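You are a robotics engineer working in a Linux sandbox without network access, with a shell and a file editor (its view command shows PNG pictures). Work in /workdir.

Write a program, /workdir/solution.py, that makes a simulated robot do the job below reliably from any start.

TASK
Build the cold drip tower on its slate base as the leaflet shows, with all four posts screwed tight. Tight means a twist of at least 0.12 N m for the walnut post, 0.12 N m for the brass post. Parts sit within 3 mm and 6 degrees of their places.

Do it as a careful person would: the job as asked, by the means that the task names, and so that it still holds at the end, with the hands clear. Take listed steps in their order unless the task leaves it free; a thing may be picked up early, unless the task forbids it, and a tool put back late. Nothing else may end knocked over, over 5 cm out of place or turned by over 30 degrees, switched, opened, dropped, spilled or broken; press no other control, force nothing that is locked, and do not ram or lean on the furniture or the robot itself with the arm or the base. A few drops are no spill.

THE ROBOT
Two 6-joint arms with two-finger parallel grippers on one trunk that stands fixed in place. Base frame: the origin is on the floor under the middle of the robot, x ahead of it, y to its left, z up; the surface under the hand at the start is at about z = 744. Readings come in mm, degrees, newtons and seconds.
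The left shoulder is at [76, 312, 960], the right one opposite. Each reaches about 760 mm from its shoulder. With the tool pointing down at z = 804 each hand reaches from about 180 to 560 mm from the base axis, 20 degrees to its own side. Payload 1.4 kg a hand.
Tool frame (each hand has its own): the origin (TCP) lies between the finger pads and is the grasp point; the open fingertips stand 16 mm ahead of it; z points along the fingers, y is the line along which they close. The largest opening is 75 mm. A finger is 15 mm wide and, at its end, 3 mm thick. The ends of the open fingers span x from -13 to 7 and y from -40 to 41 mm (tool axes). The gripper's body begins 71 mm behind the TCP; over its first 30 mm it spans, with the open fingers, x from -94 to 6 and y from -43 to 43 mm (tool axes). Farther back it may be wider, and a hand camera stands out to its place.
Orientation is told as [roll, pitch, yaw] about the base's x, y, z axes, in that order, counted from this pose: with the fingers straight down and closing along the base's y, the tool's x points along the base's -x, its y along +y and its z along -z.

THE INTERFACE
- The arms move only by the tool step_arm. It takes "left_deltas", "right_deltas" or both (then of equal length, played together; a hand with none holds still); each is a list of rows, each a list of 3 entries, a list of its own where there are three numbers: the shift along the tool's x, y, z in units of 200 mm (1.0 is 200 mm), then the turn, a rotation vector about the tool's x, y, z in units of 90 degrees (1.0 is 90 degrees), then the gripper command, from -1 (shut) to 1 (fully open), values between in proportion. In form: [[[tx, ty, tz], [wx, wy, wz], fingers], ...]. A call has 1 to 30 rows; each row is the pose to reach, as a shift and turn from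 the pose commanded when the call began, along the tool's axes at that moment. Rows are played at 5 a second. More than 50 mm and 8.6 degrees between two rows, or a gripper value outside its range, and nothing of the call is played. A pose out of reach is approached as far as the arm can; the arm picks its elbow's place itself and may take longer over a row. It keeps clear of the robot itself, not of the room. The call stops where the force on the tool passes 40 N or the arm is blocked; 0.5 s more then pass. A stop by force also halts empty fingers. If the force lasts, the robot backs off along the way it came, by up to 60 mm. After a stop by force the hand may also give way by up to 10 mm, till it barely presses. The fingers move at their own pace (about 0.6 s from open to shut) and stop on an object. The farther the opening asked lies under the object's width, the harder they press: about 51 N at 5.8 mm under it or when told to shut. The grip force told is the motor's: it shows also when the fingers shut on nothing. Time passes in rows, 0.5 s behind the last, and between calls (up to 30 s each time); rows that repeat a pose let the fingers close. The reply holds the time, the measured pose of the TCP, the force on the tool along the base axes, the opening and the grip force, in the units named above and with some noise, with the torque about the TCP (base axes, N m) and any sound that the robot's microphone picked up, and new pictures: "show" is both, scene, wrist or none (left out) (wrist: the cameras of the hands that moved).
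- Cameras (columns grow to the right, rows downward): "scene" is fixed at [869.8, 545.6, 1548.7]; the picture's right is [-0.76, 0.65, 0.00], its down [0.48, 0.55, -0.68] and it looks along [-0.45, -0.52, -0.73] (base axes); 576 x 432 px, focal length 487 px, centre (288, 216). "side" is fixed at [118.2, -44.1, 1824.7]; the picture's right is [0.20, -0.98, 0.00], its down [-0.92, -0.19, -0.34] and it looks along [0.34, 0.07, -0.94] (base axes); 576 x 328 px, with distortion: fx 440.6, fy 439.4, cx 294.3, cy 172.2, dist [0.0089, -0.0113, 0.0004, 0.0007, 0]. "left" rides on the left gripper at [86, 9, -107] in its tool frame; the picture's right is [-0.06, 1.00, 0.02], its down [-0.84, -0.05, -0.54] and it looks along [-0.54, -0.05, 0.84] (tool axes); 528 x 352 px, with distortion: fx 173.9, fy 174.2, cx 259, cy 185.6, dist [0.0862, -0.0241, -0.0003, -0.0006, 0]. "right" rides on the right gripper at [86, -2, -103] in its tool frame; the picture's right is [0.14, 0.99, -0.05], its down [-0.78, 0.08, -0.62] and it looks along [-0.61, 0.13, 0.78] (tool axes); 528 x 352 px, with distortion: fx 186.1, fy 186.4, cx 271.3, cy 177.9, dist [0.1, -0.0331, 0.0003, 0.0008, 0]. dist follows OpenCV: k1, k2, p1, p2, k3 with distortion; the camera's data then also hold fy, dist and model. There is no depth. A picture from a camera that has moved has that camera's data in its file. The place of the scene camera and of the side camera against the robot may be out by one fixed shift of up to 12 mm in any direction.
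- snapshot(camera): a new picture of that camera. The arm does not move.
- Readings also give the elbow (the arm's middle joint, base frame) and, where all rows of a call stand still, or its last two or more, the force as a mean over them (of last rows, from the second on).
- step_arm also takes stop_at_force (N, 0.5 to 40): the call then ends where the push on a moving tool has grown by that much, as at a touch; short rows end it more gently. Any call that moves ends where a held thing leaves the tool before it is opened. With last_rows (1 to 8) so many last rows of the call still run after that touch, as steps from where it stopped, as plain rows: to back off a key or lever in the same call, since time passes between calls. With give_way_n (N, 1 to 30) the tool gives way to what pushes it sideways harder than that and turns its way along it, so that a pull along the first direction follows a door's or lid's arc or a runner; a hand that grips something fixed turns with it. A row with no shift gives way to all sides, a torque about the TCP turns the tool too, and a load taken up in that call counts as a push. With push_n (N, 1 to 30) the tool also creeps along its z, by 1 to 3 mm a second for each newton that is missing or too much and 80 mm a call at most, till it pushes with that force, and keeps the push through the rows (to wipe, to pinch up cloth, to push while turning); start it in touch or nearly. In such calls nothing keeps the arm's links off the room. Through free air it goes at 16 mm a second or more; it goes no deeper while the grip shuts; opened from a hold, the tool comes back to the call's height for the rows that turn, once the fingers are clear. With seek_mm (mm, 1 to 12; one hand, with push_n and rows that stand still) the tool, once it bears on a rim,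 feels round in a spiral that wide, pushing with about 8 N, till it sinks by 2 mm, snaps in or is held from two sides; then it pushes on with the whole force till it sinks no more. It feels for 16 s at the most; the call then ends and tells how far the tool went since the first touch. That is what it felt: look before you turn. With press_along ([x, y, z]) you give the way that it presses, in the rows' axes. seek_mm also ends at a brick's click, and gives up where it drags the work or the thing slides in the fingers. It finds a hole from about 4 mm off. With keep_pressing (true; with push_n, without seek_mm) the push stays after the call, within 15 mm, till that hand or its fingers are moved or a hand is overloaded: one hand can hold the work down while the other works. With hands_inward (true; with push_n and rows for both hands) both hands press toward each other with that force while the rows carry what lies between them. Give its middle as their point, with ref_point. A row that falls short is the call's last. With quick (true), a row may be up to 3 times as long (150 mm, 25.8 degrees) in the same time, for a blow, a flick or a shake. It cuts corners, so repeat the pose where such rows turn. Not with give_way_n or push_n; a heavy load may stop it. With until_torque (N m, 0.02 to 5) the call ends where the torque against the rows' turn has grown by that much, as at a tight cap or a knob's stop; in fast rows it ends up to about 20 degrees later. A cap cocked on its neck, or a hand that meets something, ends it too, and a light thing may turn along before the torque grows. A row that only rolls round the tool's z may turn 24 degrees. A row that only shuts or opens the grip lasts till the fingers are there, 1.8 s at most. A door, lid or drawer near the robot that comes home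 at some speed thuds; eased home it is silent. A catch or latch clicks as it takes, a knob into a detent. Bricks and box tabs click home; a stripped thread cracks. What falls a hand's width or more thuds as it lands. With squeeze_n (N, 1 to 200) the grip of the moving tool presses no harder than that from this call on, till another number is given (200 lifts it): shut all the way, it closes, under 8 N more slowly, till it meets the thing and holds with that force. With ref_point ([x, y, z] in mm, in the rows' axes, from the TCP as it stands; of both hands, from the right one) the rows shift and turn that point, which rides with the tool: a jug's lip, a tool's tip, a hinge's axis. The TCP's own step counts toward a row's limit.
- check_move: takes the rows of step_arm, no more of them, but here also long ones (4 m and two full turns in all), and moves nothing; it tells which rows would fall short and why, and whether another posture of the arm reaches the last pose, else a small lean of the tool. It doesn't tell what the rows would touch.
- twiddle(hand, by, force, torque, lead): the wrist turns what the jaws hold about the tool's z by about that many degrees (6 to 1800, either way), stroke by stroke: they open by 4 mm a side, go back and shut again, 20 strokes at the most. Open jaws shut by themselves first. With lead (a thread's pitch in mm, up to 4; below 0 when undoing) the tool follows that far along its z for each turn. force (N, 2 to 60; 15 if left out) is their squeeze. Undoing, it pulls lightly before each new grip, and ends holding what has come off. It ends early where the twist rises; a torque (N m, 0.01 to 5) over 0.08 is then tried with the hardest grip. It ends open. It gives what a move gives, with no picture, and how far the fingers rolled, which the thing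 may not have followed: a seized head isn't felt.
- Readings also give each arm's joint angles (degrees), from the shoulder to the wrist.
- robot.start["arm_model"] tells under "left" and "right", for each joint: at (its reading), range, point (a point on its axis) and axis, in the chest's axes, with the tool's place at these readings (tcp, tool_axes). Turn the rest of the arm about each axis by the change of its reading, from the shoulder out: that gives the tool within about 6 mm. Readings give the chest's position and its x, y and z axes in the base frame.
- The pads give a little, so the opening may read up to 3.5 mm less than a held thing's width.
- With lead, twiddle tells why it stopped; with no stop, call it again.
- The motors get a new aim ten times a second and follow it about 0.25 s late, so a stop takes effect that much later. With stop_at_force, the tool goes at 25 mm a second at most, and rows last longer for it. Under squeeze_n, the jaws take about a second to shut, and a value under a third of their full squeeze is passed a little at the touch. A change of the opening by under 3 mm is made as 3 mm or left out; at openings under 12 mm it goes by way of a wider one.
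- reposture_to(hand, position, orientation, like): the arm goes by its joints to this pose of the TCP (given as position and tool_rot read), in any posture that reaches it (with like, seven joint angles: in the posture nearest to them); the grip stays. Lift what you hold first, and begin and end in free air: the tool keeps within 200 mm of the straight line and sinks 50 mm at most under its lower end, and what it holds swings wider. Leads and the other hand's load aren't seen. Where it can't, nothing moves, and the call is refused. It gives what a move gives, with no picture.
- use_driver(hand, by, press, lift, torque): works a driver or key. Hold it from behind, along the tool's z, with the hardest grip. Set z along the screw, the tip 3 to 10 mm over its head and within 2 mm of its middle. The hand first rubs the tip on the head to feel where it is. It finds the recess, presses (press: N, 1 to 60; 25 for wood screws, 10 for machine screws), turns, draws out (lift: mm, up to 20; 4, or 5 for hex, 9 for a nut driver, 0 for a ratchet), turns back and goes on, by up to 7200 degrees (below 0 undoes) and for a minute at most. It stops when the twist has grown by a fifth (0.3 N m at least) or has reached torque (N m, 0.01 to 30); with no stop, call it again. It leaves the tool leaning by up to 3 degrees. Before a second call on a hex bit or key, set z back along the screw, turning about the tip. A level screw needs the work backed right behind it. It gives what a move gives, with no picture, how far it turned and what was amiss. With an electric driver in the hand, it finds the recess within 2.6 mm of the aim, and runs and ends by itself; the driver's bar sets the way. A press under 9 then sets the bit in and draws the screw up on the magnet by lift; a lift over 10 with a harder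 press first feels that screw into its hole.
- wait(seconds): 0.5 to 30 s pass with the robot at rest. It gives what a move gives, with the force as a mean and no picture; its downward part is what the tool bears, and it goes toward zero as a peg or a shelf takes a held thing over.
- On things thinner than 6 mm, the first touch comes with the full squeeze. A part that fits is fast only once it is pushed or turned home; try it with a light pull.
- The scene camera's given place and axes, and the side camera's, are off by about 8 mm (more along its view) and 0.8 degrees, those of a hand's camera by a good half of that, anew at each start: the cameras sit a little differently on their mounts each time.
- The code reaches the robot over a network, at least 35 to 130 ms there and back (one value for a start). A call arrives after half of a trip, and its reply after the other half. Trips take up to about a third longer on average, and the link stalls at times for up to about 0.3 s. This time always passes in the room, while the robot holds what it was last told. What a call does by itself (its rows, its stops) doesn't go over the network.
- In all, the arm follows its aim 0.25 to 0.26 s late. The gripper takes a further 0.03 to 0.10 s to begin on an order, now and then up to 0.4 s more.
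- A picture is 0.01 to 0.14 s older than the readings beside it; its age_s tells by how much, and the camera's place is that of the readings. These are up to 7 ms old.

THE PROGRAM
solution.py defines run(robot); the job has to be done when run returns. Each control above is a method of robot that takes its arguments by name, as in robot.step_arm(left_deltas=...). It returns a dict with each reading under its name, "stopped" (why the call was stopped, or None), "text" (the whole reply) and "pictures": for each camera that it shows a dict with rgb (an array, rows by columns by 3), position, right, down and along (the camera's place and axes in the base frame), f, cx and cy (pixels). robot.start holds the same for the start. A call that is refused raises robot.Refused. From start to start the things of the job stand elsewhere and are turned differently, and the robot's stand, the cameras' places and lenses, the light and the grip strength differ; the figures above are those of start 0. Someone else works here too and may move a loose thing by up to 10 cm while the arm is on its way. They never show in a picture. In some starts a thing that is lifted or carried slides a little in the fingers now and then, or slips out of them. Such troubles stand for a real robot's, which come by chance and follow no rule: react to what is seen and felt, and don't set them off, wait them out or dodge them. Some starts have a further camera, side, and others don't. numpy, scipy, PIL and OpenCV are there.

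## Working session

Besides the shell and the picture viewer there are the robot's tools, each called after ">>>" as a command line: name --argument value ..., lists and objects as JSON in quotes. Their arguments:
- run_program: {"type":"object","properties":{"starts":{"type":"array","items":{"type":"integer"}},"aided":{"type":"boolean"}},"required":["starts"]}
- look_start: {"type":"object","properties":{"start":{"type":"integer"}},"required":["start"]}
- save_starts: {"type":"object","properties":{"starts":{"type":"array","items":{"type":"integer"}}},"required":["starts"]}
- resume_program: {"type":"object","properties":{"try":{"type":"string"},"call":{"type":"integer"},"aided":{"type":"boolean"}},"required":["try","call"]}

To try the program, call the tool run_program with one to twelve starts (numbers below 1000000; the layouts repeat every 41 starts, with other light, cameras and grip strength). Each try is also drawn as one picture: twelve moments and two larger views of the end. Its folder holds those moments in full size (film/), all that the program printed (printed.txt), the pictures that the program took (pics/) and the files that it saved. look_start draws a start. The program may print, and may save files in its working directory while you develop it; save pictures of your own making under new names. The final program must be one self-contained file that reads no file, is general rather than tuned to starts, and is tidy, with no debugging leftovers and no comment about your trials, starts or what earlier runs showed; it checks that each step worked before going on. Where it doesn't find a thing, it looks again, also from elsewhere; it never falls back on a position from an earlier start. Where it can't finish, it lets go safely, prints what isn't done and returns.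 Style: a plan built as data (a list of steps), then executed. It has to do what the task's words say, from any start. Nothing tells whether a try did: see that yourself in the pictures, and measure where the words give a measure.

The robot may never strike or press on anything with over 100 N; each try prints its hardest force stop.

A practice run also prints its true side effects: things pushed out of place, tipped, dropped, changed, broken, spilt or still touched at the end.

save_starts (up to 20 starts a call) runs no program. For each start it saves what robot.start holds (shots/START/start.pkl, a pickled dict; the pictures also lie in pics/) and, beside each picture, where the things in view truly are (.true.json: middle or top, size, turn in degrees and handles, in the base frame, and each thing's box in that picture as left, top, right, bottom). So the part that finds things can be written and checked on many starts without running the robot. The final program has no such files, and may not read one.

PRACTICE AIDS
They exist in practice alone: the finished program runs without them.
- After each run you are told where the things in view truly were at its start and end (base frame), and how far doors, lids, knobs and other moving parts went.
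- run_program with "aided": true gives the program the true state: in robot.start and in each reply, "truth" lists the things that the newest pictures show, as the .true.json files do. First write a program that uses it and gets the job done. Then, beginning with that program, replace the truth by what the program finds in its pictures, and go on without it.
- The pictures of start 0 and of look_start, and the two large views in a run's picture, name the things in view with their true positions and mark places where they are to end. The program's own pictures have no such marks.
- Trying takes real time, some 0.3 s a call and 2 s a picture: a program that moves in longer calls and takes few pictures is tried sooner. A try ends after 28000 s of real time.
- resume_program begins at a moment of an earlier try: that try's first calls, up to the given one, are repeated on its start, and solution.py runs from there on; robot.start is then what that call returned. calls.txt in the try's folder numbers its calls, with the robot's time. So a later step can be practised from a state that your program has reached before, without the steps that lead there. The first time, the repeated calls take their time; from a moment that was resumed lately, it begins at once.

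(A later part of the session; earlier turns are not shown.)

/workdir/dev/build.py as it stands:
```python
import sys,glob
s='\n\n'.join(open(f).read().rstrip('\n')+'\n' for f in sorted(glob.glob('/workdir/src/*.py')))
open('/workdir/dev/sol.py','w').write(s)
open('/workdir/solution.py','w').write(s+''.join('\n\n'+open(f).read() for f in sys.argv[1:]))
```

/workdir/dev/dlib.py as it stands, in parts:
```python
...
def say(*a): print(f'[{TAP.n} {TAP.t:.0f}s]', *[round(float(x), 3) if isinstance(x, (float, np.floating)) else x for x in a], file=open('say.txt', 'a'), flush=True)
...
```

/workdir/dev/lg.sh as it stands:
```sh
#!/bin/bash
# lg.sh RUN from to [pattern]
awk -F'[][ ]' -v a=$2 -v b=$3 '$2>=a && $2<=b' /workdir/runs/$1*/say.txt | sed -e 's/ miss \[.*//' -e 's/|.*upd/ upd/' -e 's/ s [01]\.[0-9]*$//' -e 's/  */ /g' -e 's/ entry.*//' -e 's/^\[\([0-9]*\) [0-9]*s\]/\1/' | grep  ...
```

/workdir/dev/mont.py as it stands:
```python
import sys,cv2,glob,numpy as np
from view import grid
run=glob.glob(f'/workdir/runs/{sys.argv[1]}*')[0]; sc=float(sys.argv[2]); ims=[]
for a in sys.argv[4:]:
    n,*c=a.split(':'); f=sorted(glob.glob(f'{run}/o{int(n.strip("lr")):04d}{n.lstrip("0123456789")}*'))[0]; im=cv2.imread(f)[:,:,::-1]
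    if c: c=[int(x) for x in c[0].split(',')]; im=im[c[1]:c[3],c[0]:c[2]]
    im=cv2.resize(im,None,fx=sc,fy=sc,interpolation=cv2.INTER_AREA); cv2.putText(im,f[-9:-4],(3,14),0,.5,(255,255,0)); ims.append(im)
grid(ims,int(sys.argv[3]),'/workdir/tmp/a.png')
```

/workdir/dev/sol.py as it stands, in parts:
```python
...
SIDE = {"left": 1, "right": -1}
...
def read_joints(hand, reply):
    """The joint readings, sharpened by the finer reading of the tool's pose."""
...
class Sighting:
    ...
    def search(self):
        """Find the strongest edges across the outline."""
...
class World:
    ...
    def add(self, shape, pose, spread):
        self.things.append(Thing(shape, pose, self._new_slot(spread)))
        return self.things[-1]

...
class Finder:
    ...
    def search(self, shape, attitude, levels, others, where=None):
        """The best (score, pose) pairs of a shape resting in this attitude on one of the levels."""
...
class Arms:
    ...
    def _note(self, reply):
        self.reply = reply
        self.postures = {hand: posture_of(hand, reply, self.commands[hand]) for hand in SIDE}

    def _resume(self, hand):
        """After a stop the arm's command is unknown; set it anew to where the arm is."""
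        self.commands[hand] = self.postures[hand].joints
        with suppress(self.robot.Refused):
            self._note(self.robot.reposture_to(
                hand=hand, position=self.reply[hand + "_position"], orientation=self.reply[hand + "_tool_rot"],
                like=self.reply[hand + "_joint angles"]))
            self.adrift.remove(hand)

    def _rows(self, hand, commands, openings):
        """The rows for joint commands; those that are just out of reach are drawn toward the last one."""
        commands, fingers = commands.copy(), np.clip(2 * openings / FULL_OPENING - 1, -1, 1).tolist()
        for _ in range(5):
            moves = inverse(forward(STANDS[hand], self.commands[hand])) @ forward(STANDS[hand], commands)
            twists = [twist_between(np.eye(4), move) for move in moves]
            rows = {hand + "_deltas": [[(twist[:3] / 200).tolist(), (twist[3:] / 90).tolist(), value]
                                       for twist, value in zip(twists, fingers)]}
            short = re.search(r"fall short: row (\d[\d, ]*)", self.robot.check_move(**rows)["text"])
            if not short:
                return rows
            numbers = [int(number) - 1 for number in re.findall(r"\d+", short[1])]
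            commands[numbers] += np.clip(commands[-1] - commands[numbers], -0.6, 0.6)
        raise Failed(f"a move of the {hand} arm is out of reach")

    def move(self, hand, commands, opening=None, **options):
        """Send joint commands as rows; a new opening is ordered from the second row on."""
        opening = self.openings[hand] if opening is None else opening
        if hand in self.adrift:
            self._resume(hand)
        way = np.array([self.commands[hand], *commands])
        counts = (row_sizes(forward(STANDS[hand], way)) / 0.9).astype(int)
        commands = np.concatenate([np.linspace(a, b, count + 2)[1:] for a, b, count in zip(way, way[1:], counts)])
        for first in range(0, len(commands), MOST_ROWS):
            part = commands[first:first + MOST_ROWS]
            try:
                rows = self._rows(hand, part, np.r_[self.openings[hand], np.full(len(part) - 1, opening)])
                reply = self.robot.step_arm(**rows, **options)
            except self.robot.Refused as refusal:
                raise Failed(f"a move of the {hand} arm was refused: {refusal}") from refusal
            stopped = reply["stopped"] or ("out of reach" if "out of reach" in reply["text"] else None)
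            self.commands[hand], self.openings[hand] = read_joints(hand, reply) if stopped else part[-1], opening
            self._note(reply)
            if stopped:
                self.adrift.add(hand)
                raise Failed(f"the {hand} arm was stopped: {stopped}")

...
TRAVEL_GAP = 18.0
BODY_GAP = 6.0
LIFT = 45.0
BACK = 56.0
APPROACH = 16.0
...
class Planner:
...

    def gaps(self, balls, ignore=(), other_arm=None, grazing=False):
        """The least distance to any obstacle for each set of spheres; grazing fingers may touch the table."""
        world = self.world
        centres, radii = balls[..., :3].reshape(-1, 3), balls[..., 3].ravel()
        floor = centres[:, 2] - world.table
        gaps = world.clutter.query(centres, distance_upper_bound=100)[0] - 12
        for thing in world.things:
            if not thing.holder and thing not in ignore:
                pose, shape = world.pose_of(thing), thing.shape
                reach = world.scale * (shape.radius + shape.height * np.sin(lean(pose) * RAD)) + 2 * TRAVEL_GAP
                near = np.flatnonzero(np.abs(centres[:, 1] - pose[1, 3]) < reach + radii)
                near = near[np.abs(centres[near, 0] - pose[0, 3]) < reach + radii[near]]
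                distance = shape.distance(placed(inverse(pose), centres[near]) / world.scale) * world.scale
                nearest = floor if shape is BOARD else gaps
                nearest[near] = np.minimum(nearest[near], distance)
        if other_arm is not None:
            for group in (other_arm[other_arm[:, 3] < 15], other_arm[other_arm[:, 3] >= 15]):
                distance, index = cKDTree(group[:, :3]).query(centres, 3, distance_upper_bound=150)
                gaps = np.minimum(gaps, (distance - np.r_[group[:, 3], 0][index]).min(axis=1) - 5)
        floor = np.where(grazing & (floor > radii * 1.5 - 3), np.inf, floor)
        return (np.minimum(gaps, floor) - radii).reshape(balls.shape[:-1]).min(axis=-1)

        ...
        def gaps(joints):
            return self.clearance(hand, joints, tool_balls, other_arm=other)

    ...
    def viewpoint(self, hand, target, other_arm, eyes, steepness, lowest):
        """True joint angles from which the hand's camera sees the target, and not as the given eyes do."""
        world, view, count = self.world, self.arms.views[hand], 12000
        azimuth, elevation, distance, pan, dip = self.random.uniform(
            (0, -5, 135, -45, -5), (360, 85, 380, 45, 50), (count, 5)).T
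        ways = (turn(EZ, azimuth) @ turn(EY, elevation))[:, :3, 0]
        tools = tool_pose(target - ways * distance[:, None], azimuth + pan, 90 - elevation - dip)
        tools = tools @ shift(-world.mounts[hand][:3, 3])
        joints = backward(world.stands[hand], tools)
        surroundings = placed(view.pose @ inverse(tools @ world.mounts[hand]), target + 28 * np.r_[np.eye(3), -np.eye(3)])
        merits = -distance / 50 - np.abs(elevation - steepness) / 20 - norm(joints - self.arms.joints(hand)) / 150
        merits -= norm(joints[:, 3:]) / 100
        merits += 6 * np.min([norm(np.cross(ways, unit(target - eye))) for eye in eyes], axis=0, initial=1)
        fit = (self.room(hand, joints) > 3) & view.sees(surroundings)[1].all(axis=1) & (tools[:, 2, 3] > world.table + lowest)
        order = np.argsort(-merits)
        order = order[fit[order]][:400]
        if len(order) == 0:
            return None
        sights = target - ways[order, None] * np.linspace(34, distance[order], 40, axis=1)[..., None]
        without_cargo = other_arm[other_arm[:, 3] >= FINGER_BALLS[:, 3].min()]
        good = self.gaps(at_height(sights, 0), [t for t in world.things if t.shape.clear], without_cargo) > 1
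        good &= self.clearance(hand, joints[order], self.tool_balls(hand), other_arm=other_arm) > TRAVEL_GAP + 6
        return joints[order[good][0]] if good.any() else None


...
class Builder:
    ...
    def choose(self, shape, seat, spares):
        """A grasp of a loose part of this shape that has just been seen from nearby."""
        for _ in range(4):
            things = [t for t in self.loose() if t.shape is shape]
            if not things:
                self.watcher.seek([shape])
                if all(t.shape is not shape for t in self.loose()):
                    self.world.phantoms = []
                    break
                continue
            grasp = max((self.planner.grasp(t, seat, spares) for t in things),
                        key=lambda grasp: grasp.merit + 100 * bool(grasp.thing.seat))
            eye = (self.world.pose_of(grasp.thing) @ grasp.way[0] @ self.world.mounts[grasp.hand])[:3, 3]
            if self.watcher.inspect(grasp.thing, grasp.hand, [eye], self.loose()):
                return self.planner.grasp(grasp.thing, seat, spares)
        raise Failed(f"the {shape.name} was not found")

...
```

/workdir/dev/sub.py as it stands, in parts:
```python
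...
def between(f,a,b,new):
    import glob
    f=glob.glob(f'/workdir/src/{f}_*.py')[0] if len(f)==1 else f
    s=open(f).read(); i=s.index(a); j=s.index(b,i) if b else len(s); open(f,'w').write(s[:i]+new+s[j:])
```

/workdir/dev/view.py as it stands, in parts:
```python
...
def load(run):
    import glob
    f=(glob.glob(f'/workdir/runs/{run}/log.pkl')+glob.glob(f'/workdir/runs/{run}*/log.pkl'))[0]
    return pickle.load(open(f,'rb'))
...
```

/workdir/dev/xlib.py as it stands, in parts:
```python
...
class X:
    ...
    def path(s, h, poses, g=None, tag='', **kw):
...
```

```bash
cd /workdir && cat > /tmp/ed1.py <<'E'
import sys; sys.path.insert(0,'/workdir/dev'); from sub import *
between('e','    def _resume(self, hand):','    def _rows(',
'''    def _resume(self, hand):
        """After a stop the arms' commands are unknown; set one anew to where its arm is."""
        joints = self.postures[hand].joints
        with suppress(self.robot.Refused):
            reply = self.robot.reposture_to(hand=hand, position=self.reply[hand + "_position"],
                                            orientation=self.reply[hand + "_tool_rot"], like=self.reply[hand + "_joint angles"])
            self.commands[hand] = joints
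            self._note(reply)
            self.adrift.remove(hand)

''')
sub('e','''        if hand in self.adrift:
            self._resume(hand)
''','''        for side in sorted(self.adrift):
            self._resume(side)
''')
sub('e','''            self.commands[hand], self.openings[hand] = read_joints(hand, reply) if stopped else part[-1], opening
            self._note(reply)
            if stopped:
                self.adrift.add(hand)
''','''            self.commands[hand], self.openings[hand] = part[-1], opening
            if stopped:
                self.commands, self.adrift = {side: read_joints(side, reply) for side in SIDE}, set(SIDE)
            self._note(reply)
            if stopped:
''')
sub('e','for _ in range(5):\n            moves','for _ in range(4):\n            moves')
sub('f','BODY_GAP = 6.0\n','BODY_GAP = 6.0\nARM_GAP = 24.0\n')
sub('f','def gaps(self, balls, ignore=(), other_arm=None, grazing=False):','def gaps(self, balls, ignore=(), other_arm=None, berth=ARM_GAP, grazing=False):')
sub('f','.min(axis=1) - 5)','.min(axis=1) - berth)')
sub('f','if t.shape.clear], without_cargo) > 1','if t.shape.clear], without_cargo, berth=5) > 1')
E
python3 /tmp/ed1.py && python3 dev/build.py dev/dlib.py dev/evt.py && dev/lg.sh 020_start69 1285 1575 'obs|MISFIT|FAIL|STEP|EXAM|SEEK|plan|feel|lower' | cut -c1-140
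```

```text
1286 obs r white_filter=0.84 upd [ 0.2 0.7 0. 0.1 0. -0.3]
1286 plan white_filter [ 360. -299. 758.] lean 0 right tilt 24 grip 0 merit -12.9 
1291 obs r white_filter=0.80 upd [ 0.8 -0.3 0. -0. 0. 0.1]
1296 obs r white_filter=0.68 upd [ 1.2 -0.3 -0.2 0. 0.1 0.1]
1307 obs r white_filter=0.78 upd [ 1.7 -0.2 -0.6 -0.1 -0.6 0. ]
1310 obs l amber_glass=0.73 upd [-0. -0.5 0.9 0.2 0.2 -0. ]
1314 obs rl white_filter=0.83 amber_glass=0.64 upd [ 0.6 -0.1 -1.4 0.4 0.6 -0.2]
1318 obs rl white_filter=0.87 amber_glass=0.64 upd [ 0.2 -0. -0.5 -0.1 -0.3 0.1]
1322 obs rl white_filter=0.87 amber_glass=0.63 upd [ 0. 0. -0. 0.1 -0. -0. ]
1322 MISFIT white_filter held [-0.5 -0.3 49.7] askew 0.2
1324 feel r 6 1.0 [-0.3 -0.1 3.3 0.3 -0.2 0.1] 12.0
1326 obs rl white_filter=0.85 amber_glass=0.61 upd [-0.2 0. -0.1 -0.4 -0.3 0.1]
1326 MISFIT white_filter held [-0.5 0.3 42.9] askew 0.8
1330 obs rl white_filter=0.83 amber_glass=0.55 upd [ 0. 0. 0. -0.2 0. 0.1]
1330 MISFIT white_filter held [-1.1 -0.3 46.8] askew 0.6
1332 feel r 6 1.8 [-0.2 0.6 3.3 0.1 -0.2 0.2] 12.0
1334 obs rl white_filter=0.82 amber_glass=0.60 upd [-0.1 0. 0.1 -0.2 -0. 0.1]
1334 MISFIT white_filter held [-0.3 0.1 42.7] askew 0.4
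1340 obs rl white_filter=0.83 amber_glass=0.54 upd [-0.1 -0. 0.1 0.1 -0.1 -0.1]
1342 obs rl white_filter=0.83 amber_glass=0.56 upd [ 0.1 -0. -0.2 0. -0.1 -0. ]
1342 MISFIT white_filter held [-0.4 -0. 48.5] askew 0.5
1344 feel r 6 1.4 [-0.9 0.2 3.8 0. -0.1 0.2] 12.0
1346 obs rl white_filter=0.80 amber_glass=0.62 upd [-0.2 0.1 0.5 0.2 0.4 -0.1]
1346 MISFIT white_filter held [-0.8 0.1 42.9] askew 0.4
1350 obs rl white_filter=0.83 amber_glass=0.57 upd [ 0.1 -0. -0.2 -0.1 -0.2 0.1]
1350 MISFIT white_filter held [-0.5 -0.5 49.1] askew 0.2
1352 feel r 6 2.4 [ 0.4 0.1 4. 0.3 -0.3 0.1] 12.0
1354 obs rl white_filter=0.79 amber_glass=0.61 upd [-0.1 0. 0.2 0.1 0.2 -0.1]
1354 MISFIT white_filter held [ 0.9 -0.2 43. ] askew 0.2
1360 obs rl white_filter=0.78 amber_glass=0.57 upd [ 0.2 0.1 -0.2 -0.3 -0.1 0.1]
1362 obs rl white_filter=0.78 amber_glass=0.58 upd [-0. -0. -0. -0.2 -0.1 0.1]
1362 MISFIT white_filter held [-0.3 0.5 48.9] askew 0.5
1364 feel r 6 1.8 [-1. 1.2 3.9 0.2 -0.3 0.1] 12.0
1366 obs rl white_filter=0.81 amber_glass=0.60 upd [ 0.1 0. -0.4 -0.3 0.1 0.2]
1366 MISFIT white_filter held [-0.1 0. 43.3] askew 0.5
1370 obs rl white_filter=0.77 amber_glass=0.61 upd [ 0. 0. 0.1 -0.1 0. 0. ]
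1370 MISFIT white_filter held [-1. 1.3 48.2] askew 0.4
1372 feel r 6 3.0 [-0.7 1.3 3.6 0.3 -0.3 0.1] 12.0
1374 obs rl white_filter=0.81 amber_glass=0.59 upd [-0. 0. -0.4 -0.2 -0.1 0.1]
1374 MISFIT white_filter held [-0.1 0.1 43.2] askew 0.6
1374 FAILED the white filter did not go into its place in carry_out>bring>put
1381 obs l amber_glass=0.32 upd [-0. -0.1 -0. 0. -0. -0. ]
1381 FAILED the amber glass is not seen where it should be in carry_out>bring>put>arrive>expect
1401 SEEK ['slate base'] [419.59 -79.46 749.21] -> []
1404 obs l amber_glass=0.43 upd [-0. -0.1 -0. 0. -0. -0. ]
1408 obs rl white_filter=0.70 amber_glass=0.48 upd [-0.4 -0.1 -1.2 -0. 0.3 0. ]
1412 obs rl white_filter=0.63 amber_glass=0.48 upd [ 0.8 -0.1 0.6 1.1 -0.3 -0.6]
1418 obs rl white_filter=0.70 amber_glass=0.47 upd [-0.5 -0.1 0.5 0.4 0.4 -0.2]
1420 obs rl white_filter=0.69 amber_glass=0.47 upd [-0.1 0. 0.1 0.1 0.1 -0. ]
1420 MISFIT white_filter held [ 2.4 0.4 53.3] askew 0.4
1424 obs rl white_filter=0.71 amber_glass=0.49 upd [ 0.1 0.1 0. 0.1 0.2 -0.1]
1426 feel r 6 1.0 [ 7.4 6.2 7.6 1.6 -2.4 -0.1] 12.0
1428 obs rl white_filter=0.76 amber_glass=0.44 upd [-0.2 -0. -0. 0.1 0.2 -0.1]
1428 MISFIT white_filter held [ 9.5 6.5 46.9] askew 2.5
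1432 obs rl white_filter=0.78 amber_glass=0.51 upd [-0.1 0. 0. -0. 0. 0. ]
1432 MISFIT white_filter held [ 1.5 1.2 50.8] askew 0.3
1434 feel r 6 1.8 [ 5.9 5.1 7.6 1.6 -2. 0. ] 12.0
1436 obs rl white_filter=0.76 amber_glass=0.46 upd [ 0. -0. 0.1 -0. 0. 0. ]
1436 MISFIT white_filter held [ 7.6 5.7 46.8] askew 2.5
1442 obs rl white_filter=0.70 amber_glass=0.36 upd [-0.1 0.1 0.1 -0.1 0.1 0. ]
1444 obs rl white_filter=0.73 amber_glass=0.35 upd [ 0. 0. -0. -0. -0.1 0. ]
1444 MISFIT white_filter held [-0.2 0.8 49. ] askew 0.3
1446 feel r 6 1.4 [ 0.2 1.4 1.5 0.2 -0.2 0.2] 12.0
1448 obs rl white_filter=0.69 amber_glass=0.40 upd [-0.2 -0. 0.3 -0.2 -0.4 0.1]
1448 MISFIT white_filter held [ 0.7 1.4 40.7] askew 0.7
1450 lower r 20 0 [ 3.6 3.5 7. 0.8 -1.4 -0.1] 12.0
1452 obs rl white_filter=0.68 amber_glass=0.39 upd [ 0.1 0. -0. 0.1 0.3 -0. ]
1452 MISFIT white_filter held [ 4.4 3.3 27.7] askew 1.2
1454 lower r 20 0 [ 8. 4.1 11.8 1.5 -2.5 -0.1] 12.0
1456 obs rl white_filter=0.68 amber_glass=0.36 upd [ 0. 0.1 -0. -0.1 -0. 0.1]
1456 MISFIT white_filter held [ 8.8 6.7 19.7] askew 3.0
1458 lower r 20 0 [ 5.6 3.8 11.8 1.1 -2.4 -0.1] 12.0
1460 obs rl white_filter=0.70 amber_glass=0.45 upd [-0.1 -0. 0.1 -0. 0.2 0. ]
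1460 MISFIT white_filter held [ 8.5 2.8 11.9] askew 2.4
1462 lower r 15.9 0 [ 6.5 1.5 12.1 0.8 -2.4 -0. ] 12.0
1464 obs rl white_filter=0.69 amber_glass=0.48 upd [-0. -0. 0.1 0. -0.2 -0. ]
1464 MISFIT white_filter held [8.5 2.3 7.8] askew 2.6
1466 lower r 13.8 0 [ 5.1 1.6 11.8 0.7 -2.1 -0. ] 12.0
1468 obs rl white_filter=0.71 amber_glass=0.50 upd [-0.1 -0. 0.2 -0. -0.2 0. ]
1468 MISFIT white_filter held [4.5 2.4 5.2] askew 3.2
1470 lower r 14.2 0 [ 3.5 1.2 12. 0.6 -1.4 0.1] 12.0
1472 obs rl white_filter=0.71 amber_glass=0.53 upd [-0. 0. 0.1 -0. 0.1 -0. ]
1472 MISFIT white_filter held [3.8 2.1 3.3] askew 1.7
1478 obs rl white_filter=0.61 upd [-1.4 2.7 4.2 2.2 3.9 -0. ]
1478 MISFIT white_filter free [2.5 1.8 5.8] askew 4.6
1478 EXAMINE white_filter
1484 obs lr white_filter=0.68 amber_glass=0.57 upd [ 1.4 2.9 -2.7 5.2 -3.8 -0.2]
1484 MISFIT white_filter free [5.5 0.8 3.1] askew 7.5
1484 FAILED the white filter does not sit in its place in carry_out>bring
1484 plan white_filter [423. -79. 886.] lean 7 right tilt 12 grip 0 merit -25.6 
1489 obs r white_filter=0.63 upd [-0.1 -0.8 -0.1 -0.4 0.1 0. ]
1489 plan white_filter [422. -79. 886.] lean 7 right tilt 18 grip 0 merit -26.4 
1489 MISFIT white_filter free [4.7 0.8 3.1] askew 6.9
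1494 obs r white_filter=0.77 upd [-2.9 1.7 -1.8 1. 1. -0.4]
1499 obs r white_filter=0.68 upd [-0.1 -0.8 0.2 -0.8 -0. 0. ]
1510 obs r white_filter=0.63 upd [ 1. 0.4 0.7 0.1 -0.7 -0. ]
1513 obs l amber_glass=0.11 upd [ 0. 0.1 0. 0. -0. 0. ]
1513 FAILED the amber glass is not seen where it should be in carry_out>bring>put>arrive>expect
1535 SEEK ['slate base'] [418.55 -79.18 749.87] -> []
1538 obs l amber_glass=0.19 upd [ 0. 0. 0. 0. 0. -0.]
1538 FAILED the amber glass is not seen where it should be in carry_out>bring>put>arrive>expect
1556 SEEK ['slate base'] [417.48 -77.99 749.81] -> []
1559 obs l amber_glass=0.27 upd [ 0. -0. -0. 0. 0. -0.]
1563 obs rl white_filter=0.61 amber_glass=0.31 upd [ 0.8 -0. -1.3 0.2 1. -0.1]
1567 obs rl white_filter=0.58 amber_glass=0.40 upd [-0.1 -0.3 0. -0.2 0. 0.1]
1573 obs rl white_filter=0.54 amber_glass=0.44 upd [-0.1 0. 0.1 0.6 -0.9 -0.1]
1575 obs rl white_filter=0.54 amber_glass=0.44 upd [-0.1 0.2 0.1 0.3 0.3 -0.1]
1575 MISFIT white_filter held [-0.9 -0.6 49.6] askew 0.9
```

```bash
cd /workdir/dev && grep scale ../runs/020_start69/say.txt; python3 - <<'E'
import pickle,numpy as np
L=pickle.load(open('/workdir/runs/020_start69/calls.pkl','rb'))
for n in (1310,1322,1326,1334,1346,1354,1374,1420,1428,1436,1448,1452,1456,1460,1464,1472,1478,1484,1513,1538):
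    T=[x[2].get('truth') for x in L[n-2:n] if x[2].get('truth')]; T={t['name']:t for tt in T for t in tt}
    print(n,*[(k[:6],T[k]['centre'],T[k].get('tilt',T[k].get('turn'))) for k in T if k[:5] in('white','amber','slate')])
print(T[[k for k in T if 'amber' in k][0]])
E
cd .. && python3 dev/mont.py 020_start69 .5 2 1326l 1326r 1428l 1456l 1513l 1538l
```

```text
[82 73s] scale 0.933 22
1310 ('slate ', [415.0, -77.0, 763.0], 0) ('amber ', [414.0, -79.0, 895.0], 0) ('white ', [356.0, -300.0, 820.0], 0)
1322 ('slate ', [415.0, -77.0, 763.0], 0) ('amber ', [414.0, -79.0, 895.0], 0) ('white ', [414.0, -78.0, 950.0], 0)
1326 ('slate ', [415.0, -77.0, 763.0], 0) ('amber ', [414.0, -78.0, 895.0], 0) ('white ', [414.0, -78.0, 943.0], 0)
1334 ('slate ', [415.0, -77.0, 763.0], 0) ('amber ', [415.0, -78.0, 895.0], 0) ('white ', [414.0, -77.0, 943.0], 1)
1346 ('slate ', [415.0, -77.0, 763.0], 0) ('amber ', [413.0, -78.0, 895.0], 0) ('white ', [413.0, -78.0, 943.0], 1)
1354 ('slate ', [415.0, -77.0, 763.0], 0) ('amber ', [415.0, -79.0, 895.0], 0) ('white ', [415.0, -79.0, 943.0], 0)
1374 ('slate ', [415.0, -77.0, 763.0], 0) ('amber ', [414.0, -79.0, 895.0], 0) ('white ', [414.0, -79.0, 942.0], 1)
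1420 ('slate ', [415.0, -77.0, 763.0], 0) ('amber ', [414.0, -80.0, 908.0], 4) ('white ', [416.0, -79.0, 954.0], 0)
1428 ('slate ', [415.0, -77.0, 763.0], 0) ('amber ', [418.0, -76.0, 905.0], 13) ('white ', [422.0, -73.0, 947.0], 3)
1436 ('slate ', [415.0, -77.0, 763.0], 0) ('amber ', [413.0, -79.0, 907.0], 21) ('white ', [420.0, -74.0, 947.0], 3)
1448 ('slate ', [415.0, -77.0, 763.0], 0) ('amber ', [409.0, -82.0, 909.0], 29) ('white ', [413.0, -78.0, 941.0], 1)
1452 ('slate ', [415.0, -77.0, 763.0], 0) ('amber ', [413.0, -79.0, 908.0], 29) ('white ', [416.0, -76.0, 928.0], 2)
1456 ('slate ', [415.0, -77.0, 763.0], 0) ('amber ', [420.0, -73.0, 901.0], 18) ('white ', [421.0, -73.0, 920.0], 4)
1460 ('slate ', [415.0, -77.0, 763.0], 0) ('amber ', [421.0, -76.0, 896.0], 7) ('white ', [420.0, -77.0, 912.0], 3)
1464 ('slate ', [415.0, -77.0, 763.0], 0) ('amber ', [420.0, -76.0, 896.0], 6) ('white ', [419.0, -76.0, 908.0], 3)
1472 ('slate ', [415.0, -77.0, 763.0], 0) ('amber ', [420.0, -76.0, 896.0], 5) ('white ', [419.0, -76.0, 904.0], 2)
1478 ('slate ', [415.0, -77.0, 763.0], 0) ('amber ', [416.0, -76.0, 895.0], 0) ('white ', [415.0, -77.0, 903.0], 7)
1484 ('slate ', [415.0, -77.0, 763.0], 0) ('amber ', [416.0, -76.0, 895.0], 0) ('white ', [415.0, -77.0, 903.0], 7)
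1513 ('slate ', [415.0, -77.0, 763.0], 0) ('amber ', [412.0, -78.0, 950.0], 1) ('white ', [410.0, -78.0, 958.0], 6)
1538 ('slate ', [415.0, -77.0, 763.0], 0) ('amber ', [253.0, -458.0, 968.0], 25) ('white ', [255.0, -459.0, 977.0], 18)
{'name': 'amber grounds glass', 'centre': [253.0, -458.0, 968.0], 'size': [51.0, 51.0, 63.0], 'yaw': -57.0, 'tilt': 25, 'foot_top_z': [926.0, 1011.0]}
```

View /workdir/tmp/a.png

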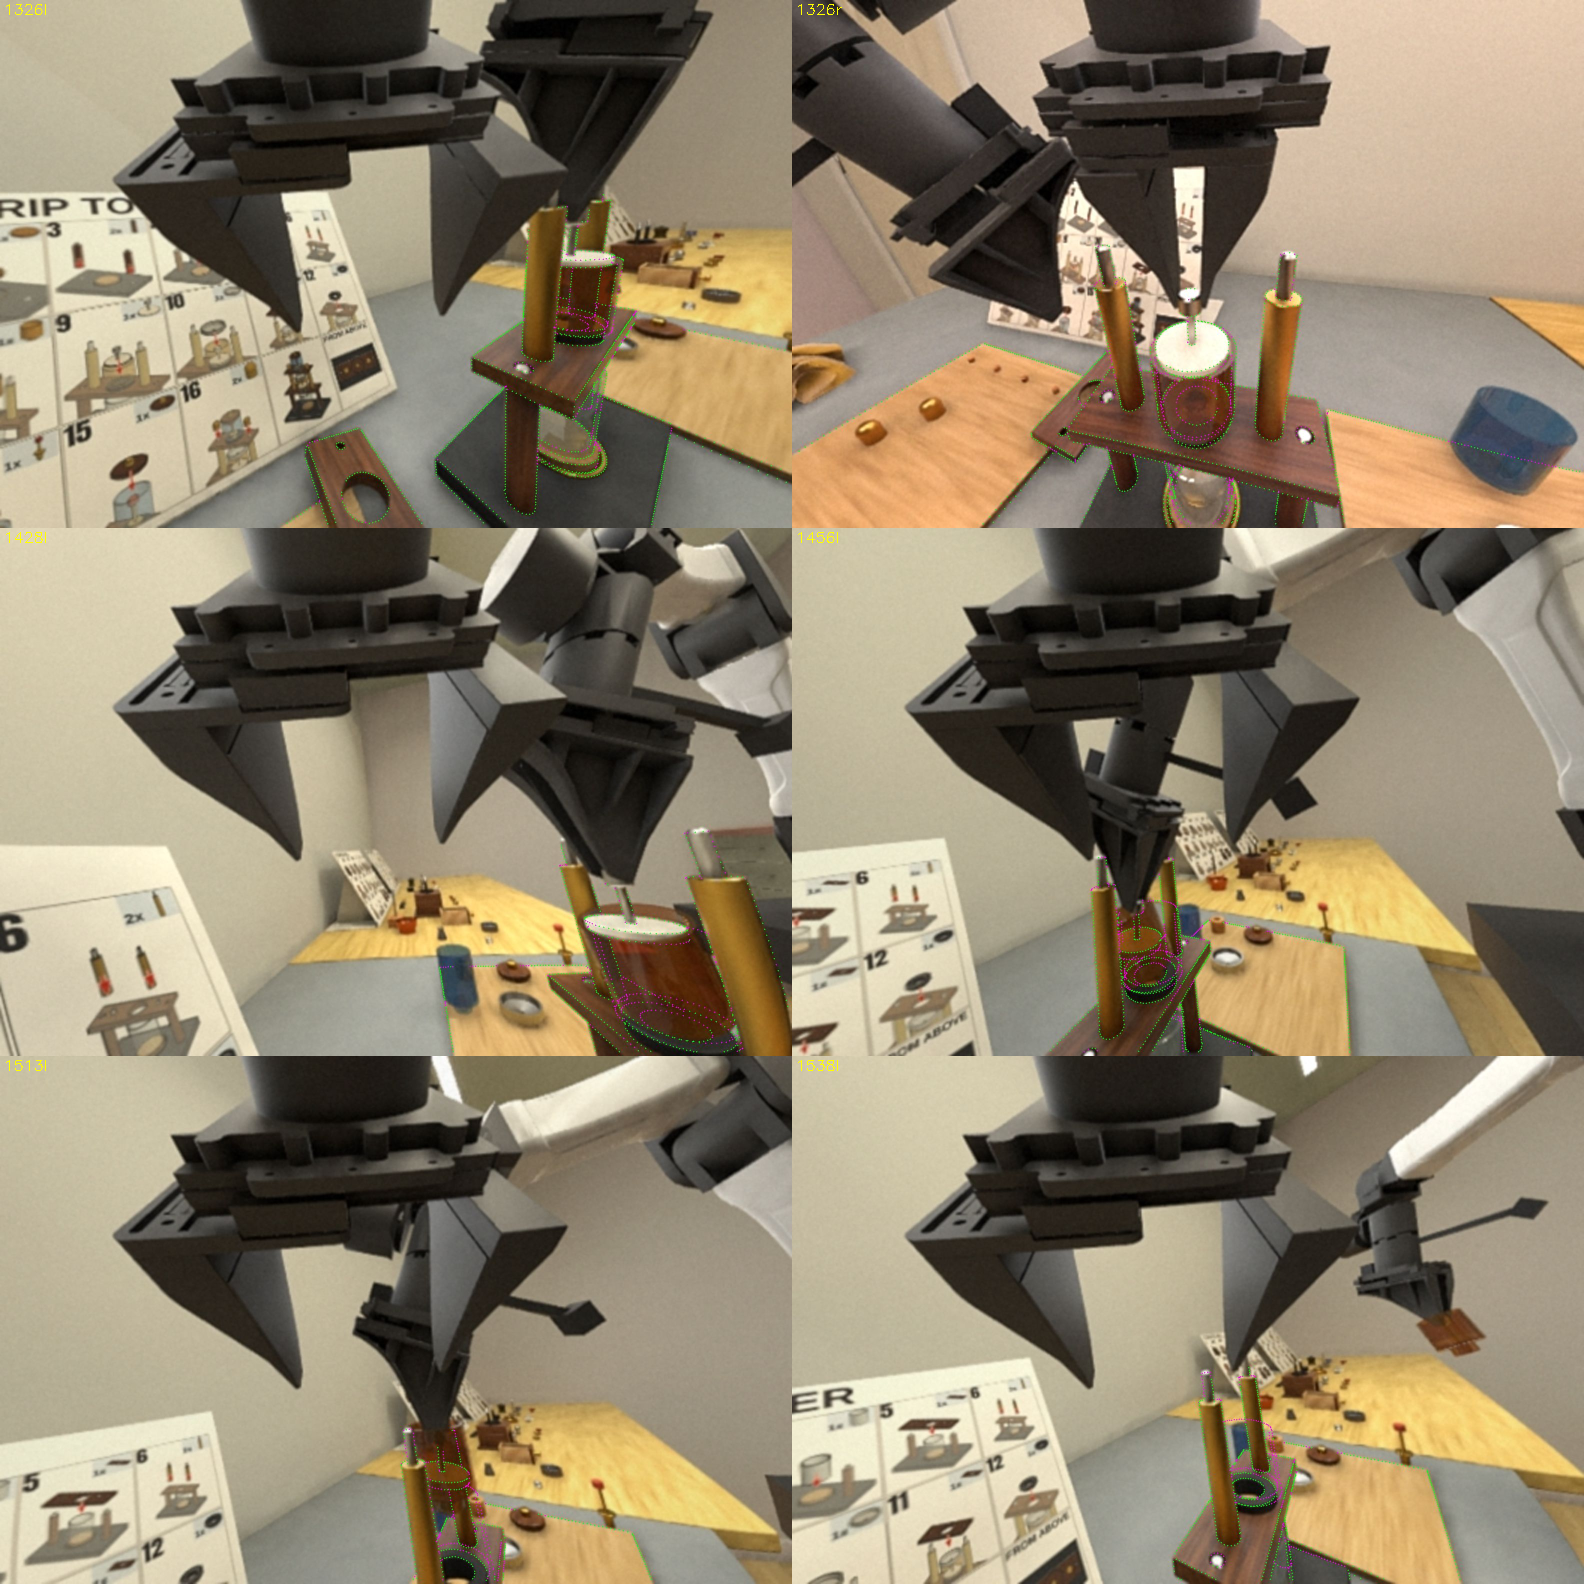

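```bash
cd /workdir && cat > dev/st.sh <<'E'
#!/bin/bash
# st.sh RUN "step name" [pattern]
sed -n "/STEP $2/,/DONE $2/p" /workdir/runs/$1/say.txt | sed -e 's/ miss \[.*//' -e 's/|.*upd/ upd/' -e 's/ s [01]\.[0-9]*$//' -e 's/  */ /g' -e 's/ entry.*//' -e 's/^\[\([0-9]*\) [0-9]*s\]/\1/' | grep -E "${3:-.}" | cut -c1-150
E
chmod +x dev/st.sh; for s in 85 101 103 108 98; do grep scale runs/020_start$s/say.txt; dev/st.sh 020_start$s "white filter" 'MISFIT|FAIL|EXAM|SEEK|feel|lower' | sed 's/white_filter//' | head -36; done; dev/lg.sh 020_start69 1575 1620 'MISFIT|FAIL|EXAM|SEEK|feel|lower|DONE'
```

```text
[82 76s] scale 1.024 22
1458 MISFIT  held [-2.6 -0.6 51.9] askew 2.5
1464 feel r 6 1.0 [-0.8 0.3 -0.6 -0.2 0.3 0.1] 13.3
1466 MISFIT  held [-0.1 -0.5 43.2] askew 0.3
1468 lower r 20 0 [ 2.3 -0.9 11.7 0.5 -1.2 -0.2] 13.3
1470 MISFIT  held [ 2.3 0.7 34.9] askew 1.0
1472 lower r 20 0 [ 1. -0.3 10.1 0.5 -0.8 -0.1] 13.3
1474 MISFIT  held [ 1.2 0.6 25.7] askew 0.9
1476 lower r 20 0 [ 0.5 -0.1 8.6 0.6 -0.6 0.1] 13.3
1478 MISFIT  held [ 1. 0.4 14.4] askew 0.8
1480 lower r 18.4 0 [-0. 0.8 9.5 0.4 -0.6 0.1] 13.3
1482 MISFIT  held [0.8 0.3 5.8] askew 0.7
1484 lower r 11.8 0 [ 0.4 -0.2 9.9 0.5 -0.7 -0.1] 13.3
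1486 MISFIT  held [0.6 0.1 3.8] askew 1.0
1488 lower r 12.8 0 [ 0.9 -0.3 11.1 0.5 -0.8 -0.2] 13.3
1490 MISFIT  held [1.1 0.4 2.1] askew 0.6
1496 MISFIT  free [-0.1 1.1 2.7] askew 0.4
[82 71s] scale 1.021 22
1319 MISFIT  held [-0.9 -0.5 54.3] askew 0.3
1321 feel l 6 1.0 [-0.3 0.6 3.7 -0.2 -0.3 0. ] 13.0
1323 MISFIT  held [-0.3 0. 47.4] askew 0.1
1327 MISFIT  held [-0.1 1.3 52.7] askew 0.4
1329 feel l 6 1.8 [-0.3 1.6 3.3 -0.2 -0.3 0. ] 13.0
1331 MISFIT  held [-0.4 0.4 47. ] askew 0.4
1339 MISFIT  held [-0.6 0.2 52.2] askew 2.7
1341 feel l 6 1.4 [-1.4 -1. 3. -0.1 0.1 -0.2] 13.0
1343 MISFIT  held [-0.9 0.2 47.9] askew 1.4
1347 MISFIT  held [-1.3 -0.2 54.7] askew 1.1
1349 feel l 6 2.4 [-1. -0.2 4. -0.2 -0.2 -0.2] 13.0
1351 MISFIT  held [-0.7 0.1 47.7] askew 1.4
1359 MISFIT  held [-1.4 0.4 49.8] askew 5.2
1363 feel l 6 1.8 [-0.3 0.6 1.7 -0.4 -0. -0. ] 13.0
1365 MISFIT  held [-0.9 0.5 44.2] askew 2.4
1367 lower l 20 0 [ 1.3 -0.5 15.1 -1.1 -1.6 -0. ] 13.0
1369 MISFIT  held [ 2.4 -1. 39.9] askew 1.4
1371 lower l 20 0 [ 1.1 -0.6 16.8 -1.1 -2. -0.1] 13.0
1373 MISFIT  held [ 2.5 -1.2 37. ] askew 2.2
1375 lower l 20 0 [ 2.9 -0.3 15.1 -1.3 -1.6 0. ] 13.0
1377 MISFIT  held [ 2.9 -1.6 32.1] askew 2.0
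1379 lower l 20 0 [ 2. 0.9 17.1 -1.2 -1.6 0.1] 13.0
1381 MISFIT  held [ 2.5 -1.3 29.5] askew 2.0
1383 lower l 20 0 [ 1.2 0.2 15.9 -0.9 -1.4 -0.1] 13.0
1385 MISFIT  held [ 1.7 -1. 25.3] askew 1.5
1387 lower l 20 0 [ 1. -0.9 15.3 -0.9 -1.2 -0.1] 13.0
1389 MISFIT  held [ 2. -1.4 20.3] askew 1.5
1395 MISFIT  free [ 0.2 0.2 19.7] askew 2.7
1395 EXAMINE 
1398 MISFIT  free [ 2.8 0.4 19.1] askew 3.7
1398 FAILED the white filter does not sit in its place in carry_out>bring
1403 MISFIT  free [ 1.7 -0.1 19.2] askew 3.5
1423 FAILED the fingers did not close on the white filter in carry_out>bring>pick
1430 MISFIT  free [-1.7 -1.4 19.8] askew 3.9
1454 FAILED the amber glass is not seen where it should be in carry_out>bring>put>arrive>expect
1474 SEEK ['slate base'] [458.31 23.85 741.44] -> []
[82 73s] scale 0.945 22
1692 MISFIT  held [-0.2 1.1 47.7] askew 0.3
1694 feel l 6 1.0 [-1.4 0.6 1.5 -0. -0. -0.1] 12.0
1696 MISFIT  held [-1.1 0.5 40.8] askew 0.3
1698 lower l 20 0 [-0.8 0.1 5.3 -0.2 -0.5 0.1] 12.0
1700 MISFIT  held [-0.5 0.3 26.4] askew 0.6
1702 lower l 20 0 [ 0.1 -0.2 5.4 -0.3 -0.7 -0. ] 12.0
1704 MISFIT  held [ 0.2 -0.1 11.4] askew 1.3
1706 lower l 14.4 0 [-0.1 -1. 4.9 -0.1 -0.5 0. ] 12.0
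1708 MISFIT  held [ 0. -0.1 2. ] askew 0.3
1714 MISFIT  free [ 0.3 -0. 2.1] askew 1.1
[82 79s] scale 1.041 22
1400 MISFIT  held [-0.6 0.1 56.5] askew 0.3
1402 feel r 6 1.0 [-0.7 -0.1 -2.4 -0.4 -0.1 0. ] 13.4
1404 MISFIT  held [-0.8 -0.1 42.6] askew 0.2
1406 lower r 20 0 [-0. -0.7 -4.1 -0.5 0.2 -0. ] 13.4
1408 MISFIT  held [-0.4 -0.3 18.3] askew 0.1
1410 lower r 20 0 [ 0.7 0.5 2. 0.2 -0.3 0.1] 13.4
1412 MISFIT  held [ 0.7 0.9 -0.4] askew 0.6
1418 MISFIT  free [ 0.9 0.9 -0.4] askew 0.8
[82 74s] scale 0.928 22
1285 FAILED no free way was found for the left arm in carry_out>bring>put>arrive>go
1308 MISFIT  held [-1.8 0.3 41.8] askew 1.5
1310 feel l 6 1.0 [ 0.3 1.3 0.2 -0. 0. 0.2] 11.8
1312 MISFIT  held [-0.4 0.1 39.7] askew 0.2
1314 lower l 20 0 [ 1.6 -1.1 11.1 -0.9 -1.3 -0. ] 11.8
1316 MISFIT  held [ 1.4 -0.9 30.5] askew 1.7
1318 lower l 20 0 [ 1.5 -0.4 12.8 -0.7 -1.3 0. ] 11.8
1320 MISFIT  held [ 1.4 -0.8 23.5] askew 1.9
1322 lower l 20 0 [ 0.6 -0.7 11.9 -0.9 -1.3 0.1] 11.8
1324 MISFIT  held [ 2. -1.3 15.3] askew 1.8
1326 lower l 19.3 0 [ 0.3 -1.6 11. -0.7 -1. -0.2] 11.8
1328 MISFIT  held [ 1.7 -1.3 6.6] askew 1.5
1330 lower l 12.6 0 [ 0.2 -1.8 10.6 -0.6 -0.9 -0.2] 11.8
1332 MISFIT  held [ 1.3 -1.1 4.5] askew 0.9
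1334 lower l 13.5 0 [ 0.6 -0.3 11.6 -0.6 -0.8 -0.1] 11.8
1336 MISFIT  held [ 0.9 -1. 3.1] askew 0.9
1342 MISFIT  free [ 1.2 -0.7 3. ] askew 3.1
1575 MISFIT white_filter held [-0.9 -0.6 49.6] askew 0.9
1577 feel r 6 1.0 [-1.2 -1.2 -2.1 -0.4 0.5 0. ] 12.0
1579 MISFIT white_filter held [-2.2 -1. 37.5] askew 0.7
1581 lower r 20 0 [-0.4 0. -1.1 -0.3 0.1 0.1] 12.0
1583 MISFIT white_filter held [-0.5 -0.5 16.2] askew 0.1
1585 lower r 19.2 0 [ 2.3 -0.2 5.8 0.4 -1. -0.1] 12.0
1587 MISFIT white_filter held [1.8 1.6 2.4] askew 0.8
1589 lower r 5.4 0 [ 0.4 1.1 5.3 0.3 -0.8 0.1] 12.0
1591 MISFIT white_filter held [0.7 0.6 2.2] askew 0.7
1593 lower r 6.2 0 [ 0.9 0.6 6.1 0.6 -0.4 -0.1] 12.0
1595 MISFIT white_filter held [1.7 1.1 2. ] askew 0.7
1597 lower r 8.0 0 [ 0.6 0.8 7.9 0.3 -0.9 0.1] 12.0
1599 MISFIT white_filter held [1. 1. 1.8] askew 1.1
1605 MISFIT white_filter free [0.4 1.4 2.2] askew 1.4
1605 DONE white filter 510 s
```

```bash
cd /workdir && cat > dev/t36.py <<'E'
import re,glob,sys,pickle,numpy as np
R={}
for f in sorted(glob.glob(f'/workdir/runs/{sys.argv[1]}*/say.txt')):
    try: L=pickle.load(open(f[:-7]+'calls.pkl','rb'))
    except: continue
    step=None; pend=None
    for l in open(f):
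        if 'STEP' in l: step=l.split('STEP')[1].strip(); R.setdefault(step,{})[f]=[]
        v=[np.array(x.split(),float) for x in re.findall(r'\[([-\d\. e+]+)\]',l)]
        if ' feel ' in l or ' lower ' in l and 'STEP' not in l and 'DONE' not in l and 'FAILED' not in l: pend=l.split()[2][0]+f'{v[0][2]:.0f}'
        elif 'MISFIT' in l and (pend or 'free' in l): R[step][f].append((pend or '')+f'>{v[0][2]:.1f}'); pend=None
for s in R:
    if len(sys.argv)>2 and not re.search(sys.argv[2],s): continue
    print(s)
    for f,x in R[s].items(): print('   ',f.split('start')[1][:-8],' '.join(x[:14]))
E
python3 dev/t36.py 020 'coaster|ring|glass|spreader|nozzle|cover|finial|deck'
```

```text
cork coaster
    101 l2>1.6 >6.2 >1.4 >1.3
    103 l2>0.3 >1.4
    108 l2>0.2 >-0.1
    69 l1>0.5 >0.0
    85 l3>0.8 >0.2
    98 l6>3.2 >2.0
glass server
    101 l2>0.1 l3>0.6 >-2.1 >1.1
    103 l4>2.9 l4>0.9 >0.9
    108 l2>0.2 l2>0.6 >-1.4 >0.4
    69 l2>-0.4 >-0.2 >0.8
    85 l3>1.2 >-0.2
    98 l2>0.7 >-0.6
long deck
    101 f-0>4.9 l3>1.2 >1.2
    103 f-1>3.1 l2>0.2 >0.0
    108 f-3>2.6 l3>1.3 >1.6
    69 f-2>3.0 l3>1.5 >1.2
    85 f-1>3.9 l3>1.0 >0.3
    98 f-3>1.1 >0.8
lower seat ring
    101 f2>2.9 >-0.3
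    103 f5>7.0 f5>6.6 f2>2.8 >-0.3
    108 f1>2.2 >-0.3
    69 f1>1.4 >-0.2
    85 f5>7.1 f0>2.6 >-1.1
    98 f3>4.0 >-0.3
amber glass
    101 f-1>7.7 l4>0.7 >-0.0
    103 f-3>3.2 l7>4.4 l7>3.9 l7>5.2 l4>1.0 >-0.0
    108 f-6>2.8 l3>0.4 >-0.4
    69 f-2>5.1 l5>2.9 l6>2.8 l6>2.5 l5>1.1 >0.5
    85 f-3>5.5 l3>0.7 >0.2
    98 f-3>3.8 l1>-0.5 >-0.1
drip spreader
    101 f2>2.9 f7>5.7 f6>4.4 f2>1.0 >0.8
    103 f-1>-1.3 >-1.3
    108 f1>-0.5 >-1.1
    69 f1>-0.8 >-0.9
    85 f3>0.9 >2.1 >2.6 f-0>-1.2 >-1.2
    98 
short deck
    101 f-1>17.1 l3>2.6 l5>2.2 l6>2.5 l7>2.9 l8>2.7 l12>2.5 >3.2 >0.9
    103 l2>0.5 f5>21.8 f-5>11.1 l3>0.5 >0.0
    108 f-5>12.6 l3>1.1 >0.9
    69 l3>0.9 f-2>13.2 l2>-0.1 >-0.2
    85 f-3>14.5 l3>1.5 >1.0
upper seat ring
    101 f1>2.7 >-0.1
    103 f1>2.2 >-0.3
    108 f-1>0.8 >-0.3
    69 f1>2.3 >-0.2
    85 f-0>2.2 >-0.3
blue glass
    101 f-5>3.5 l3>0.9 >1.0
    103 f1>7.4 l4>2.7 l4>0.6 >0.6
    108 f-3>5.0 l3>0.7 >0.4
    69 f-1>6.7 l4>1.7 >0.8
    85 f-3>5.6 l4>1.2 >1.2
drip nozzle
    101 f-1>21.5 l-3>11.5 >2.0
    103 f-8>10.6 >2.4
    108 f-0>22.2 l-5>10.4 >1.3
    69 f-3>16.6 >1.8
    85 f-2>20.6 l2>20.8 l0>14.0 >3.0
walnut cover
    101 f1>0.2 >-0.4
    103 f1>-0.0 >-0.9
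    108 f1>-0.3 >-1.5
    69 f4>1.9 >-0.6
    85 f1>0.2 >-0.3
first finial
    101 
    103 f1>6.8 f-0>5.8 f1>4.4 l3>-0.2 >0.2
    108 l2>0.8 f-2>2.9 l2>0.0 >0.2
    69 f-2>2.4 l2>0.5 >-0.2
    85 f-0>5.2 l2>0.0 f-1>4.2 l7>2.4 l5>2.7 l5>2.4 l6>2.7 l8>2.5 l13>6.3 >1.9 >-0.4 >-0.1 f-2>3.2 l2>0.0
second finial
    103 f-3>1.5 >-0.7
    108 f-3>2.1 l3>1.1 >0.7
    69 f-0>3.6 l2>0.2 >-0.4
    85 f-2>3.0 l4>1.3 >1.1
```

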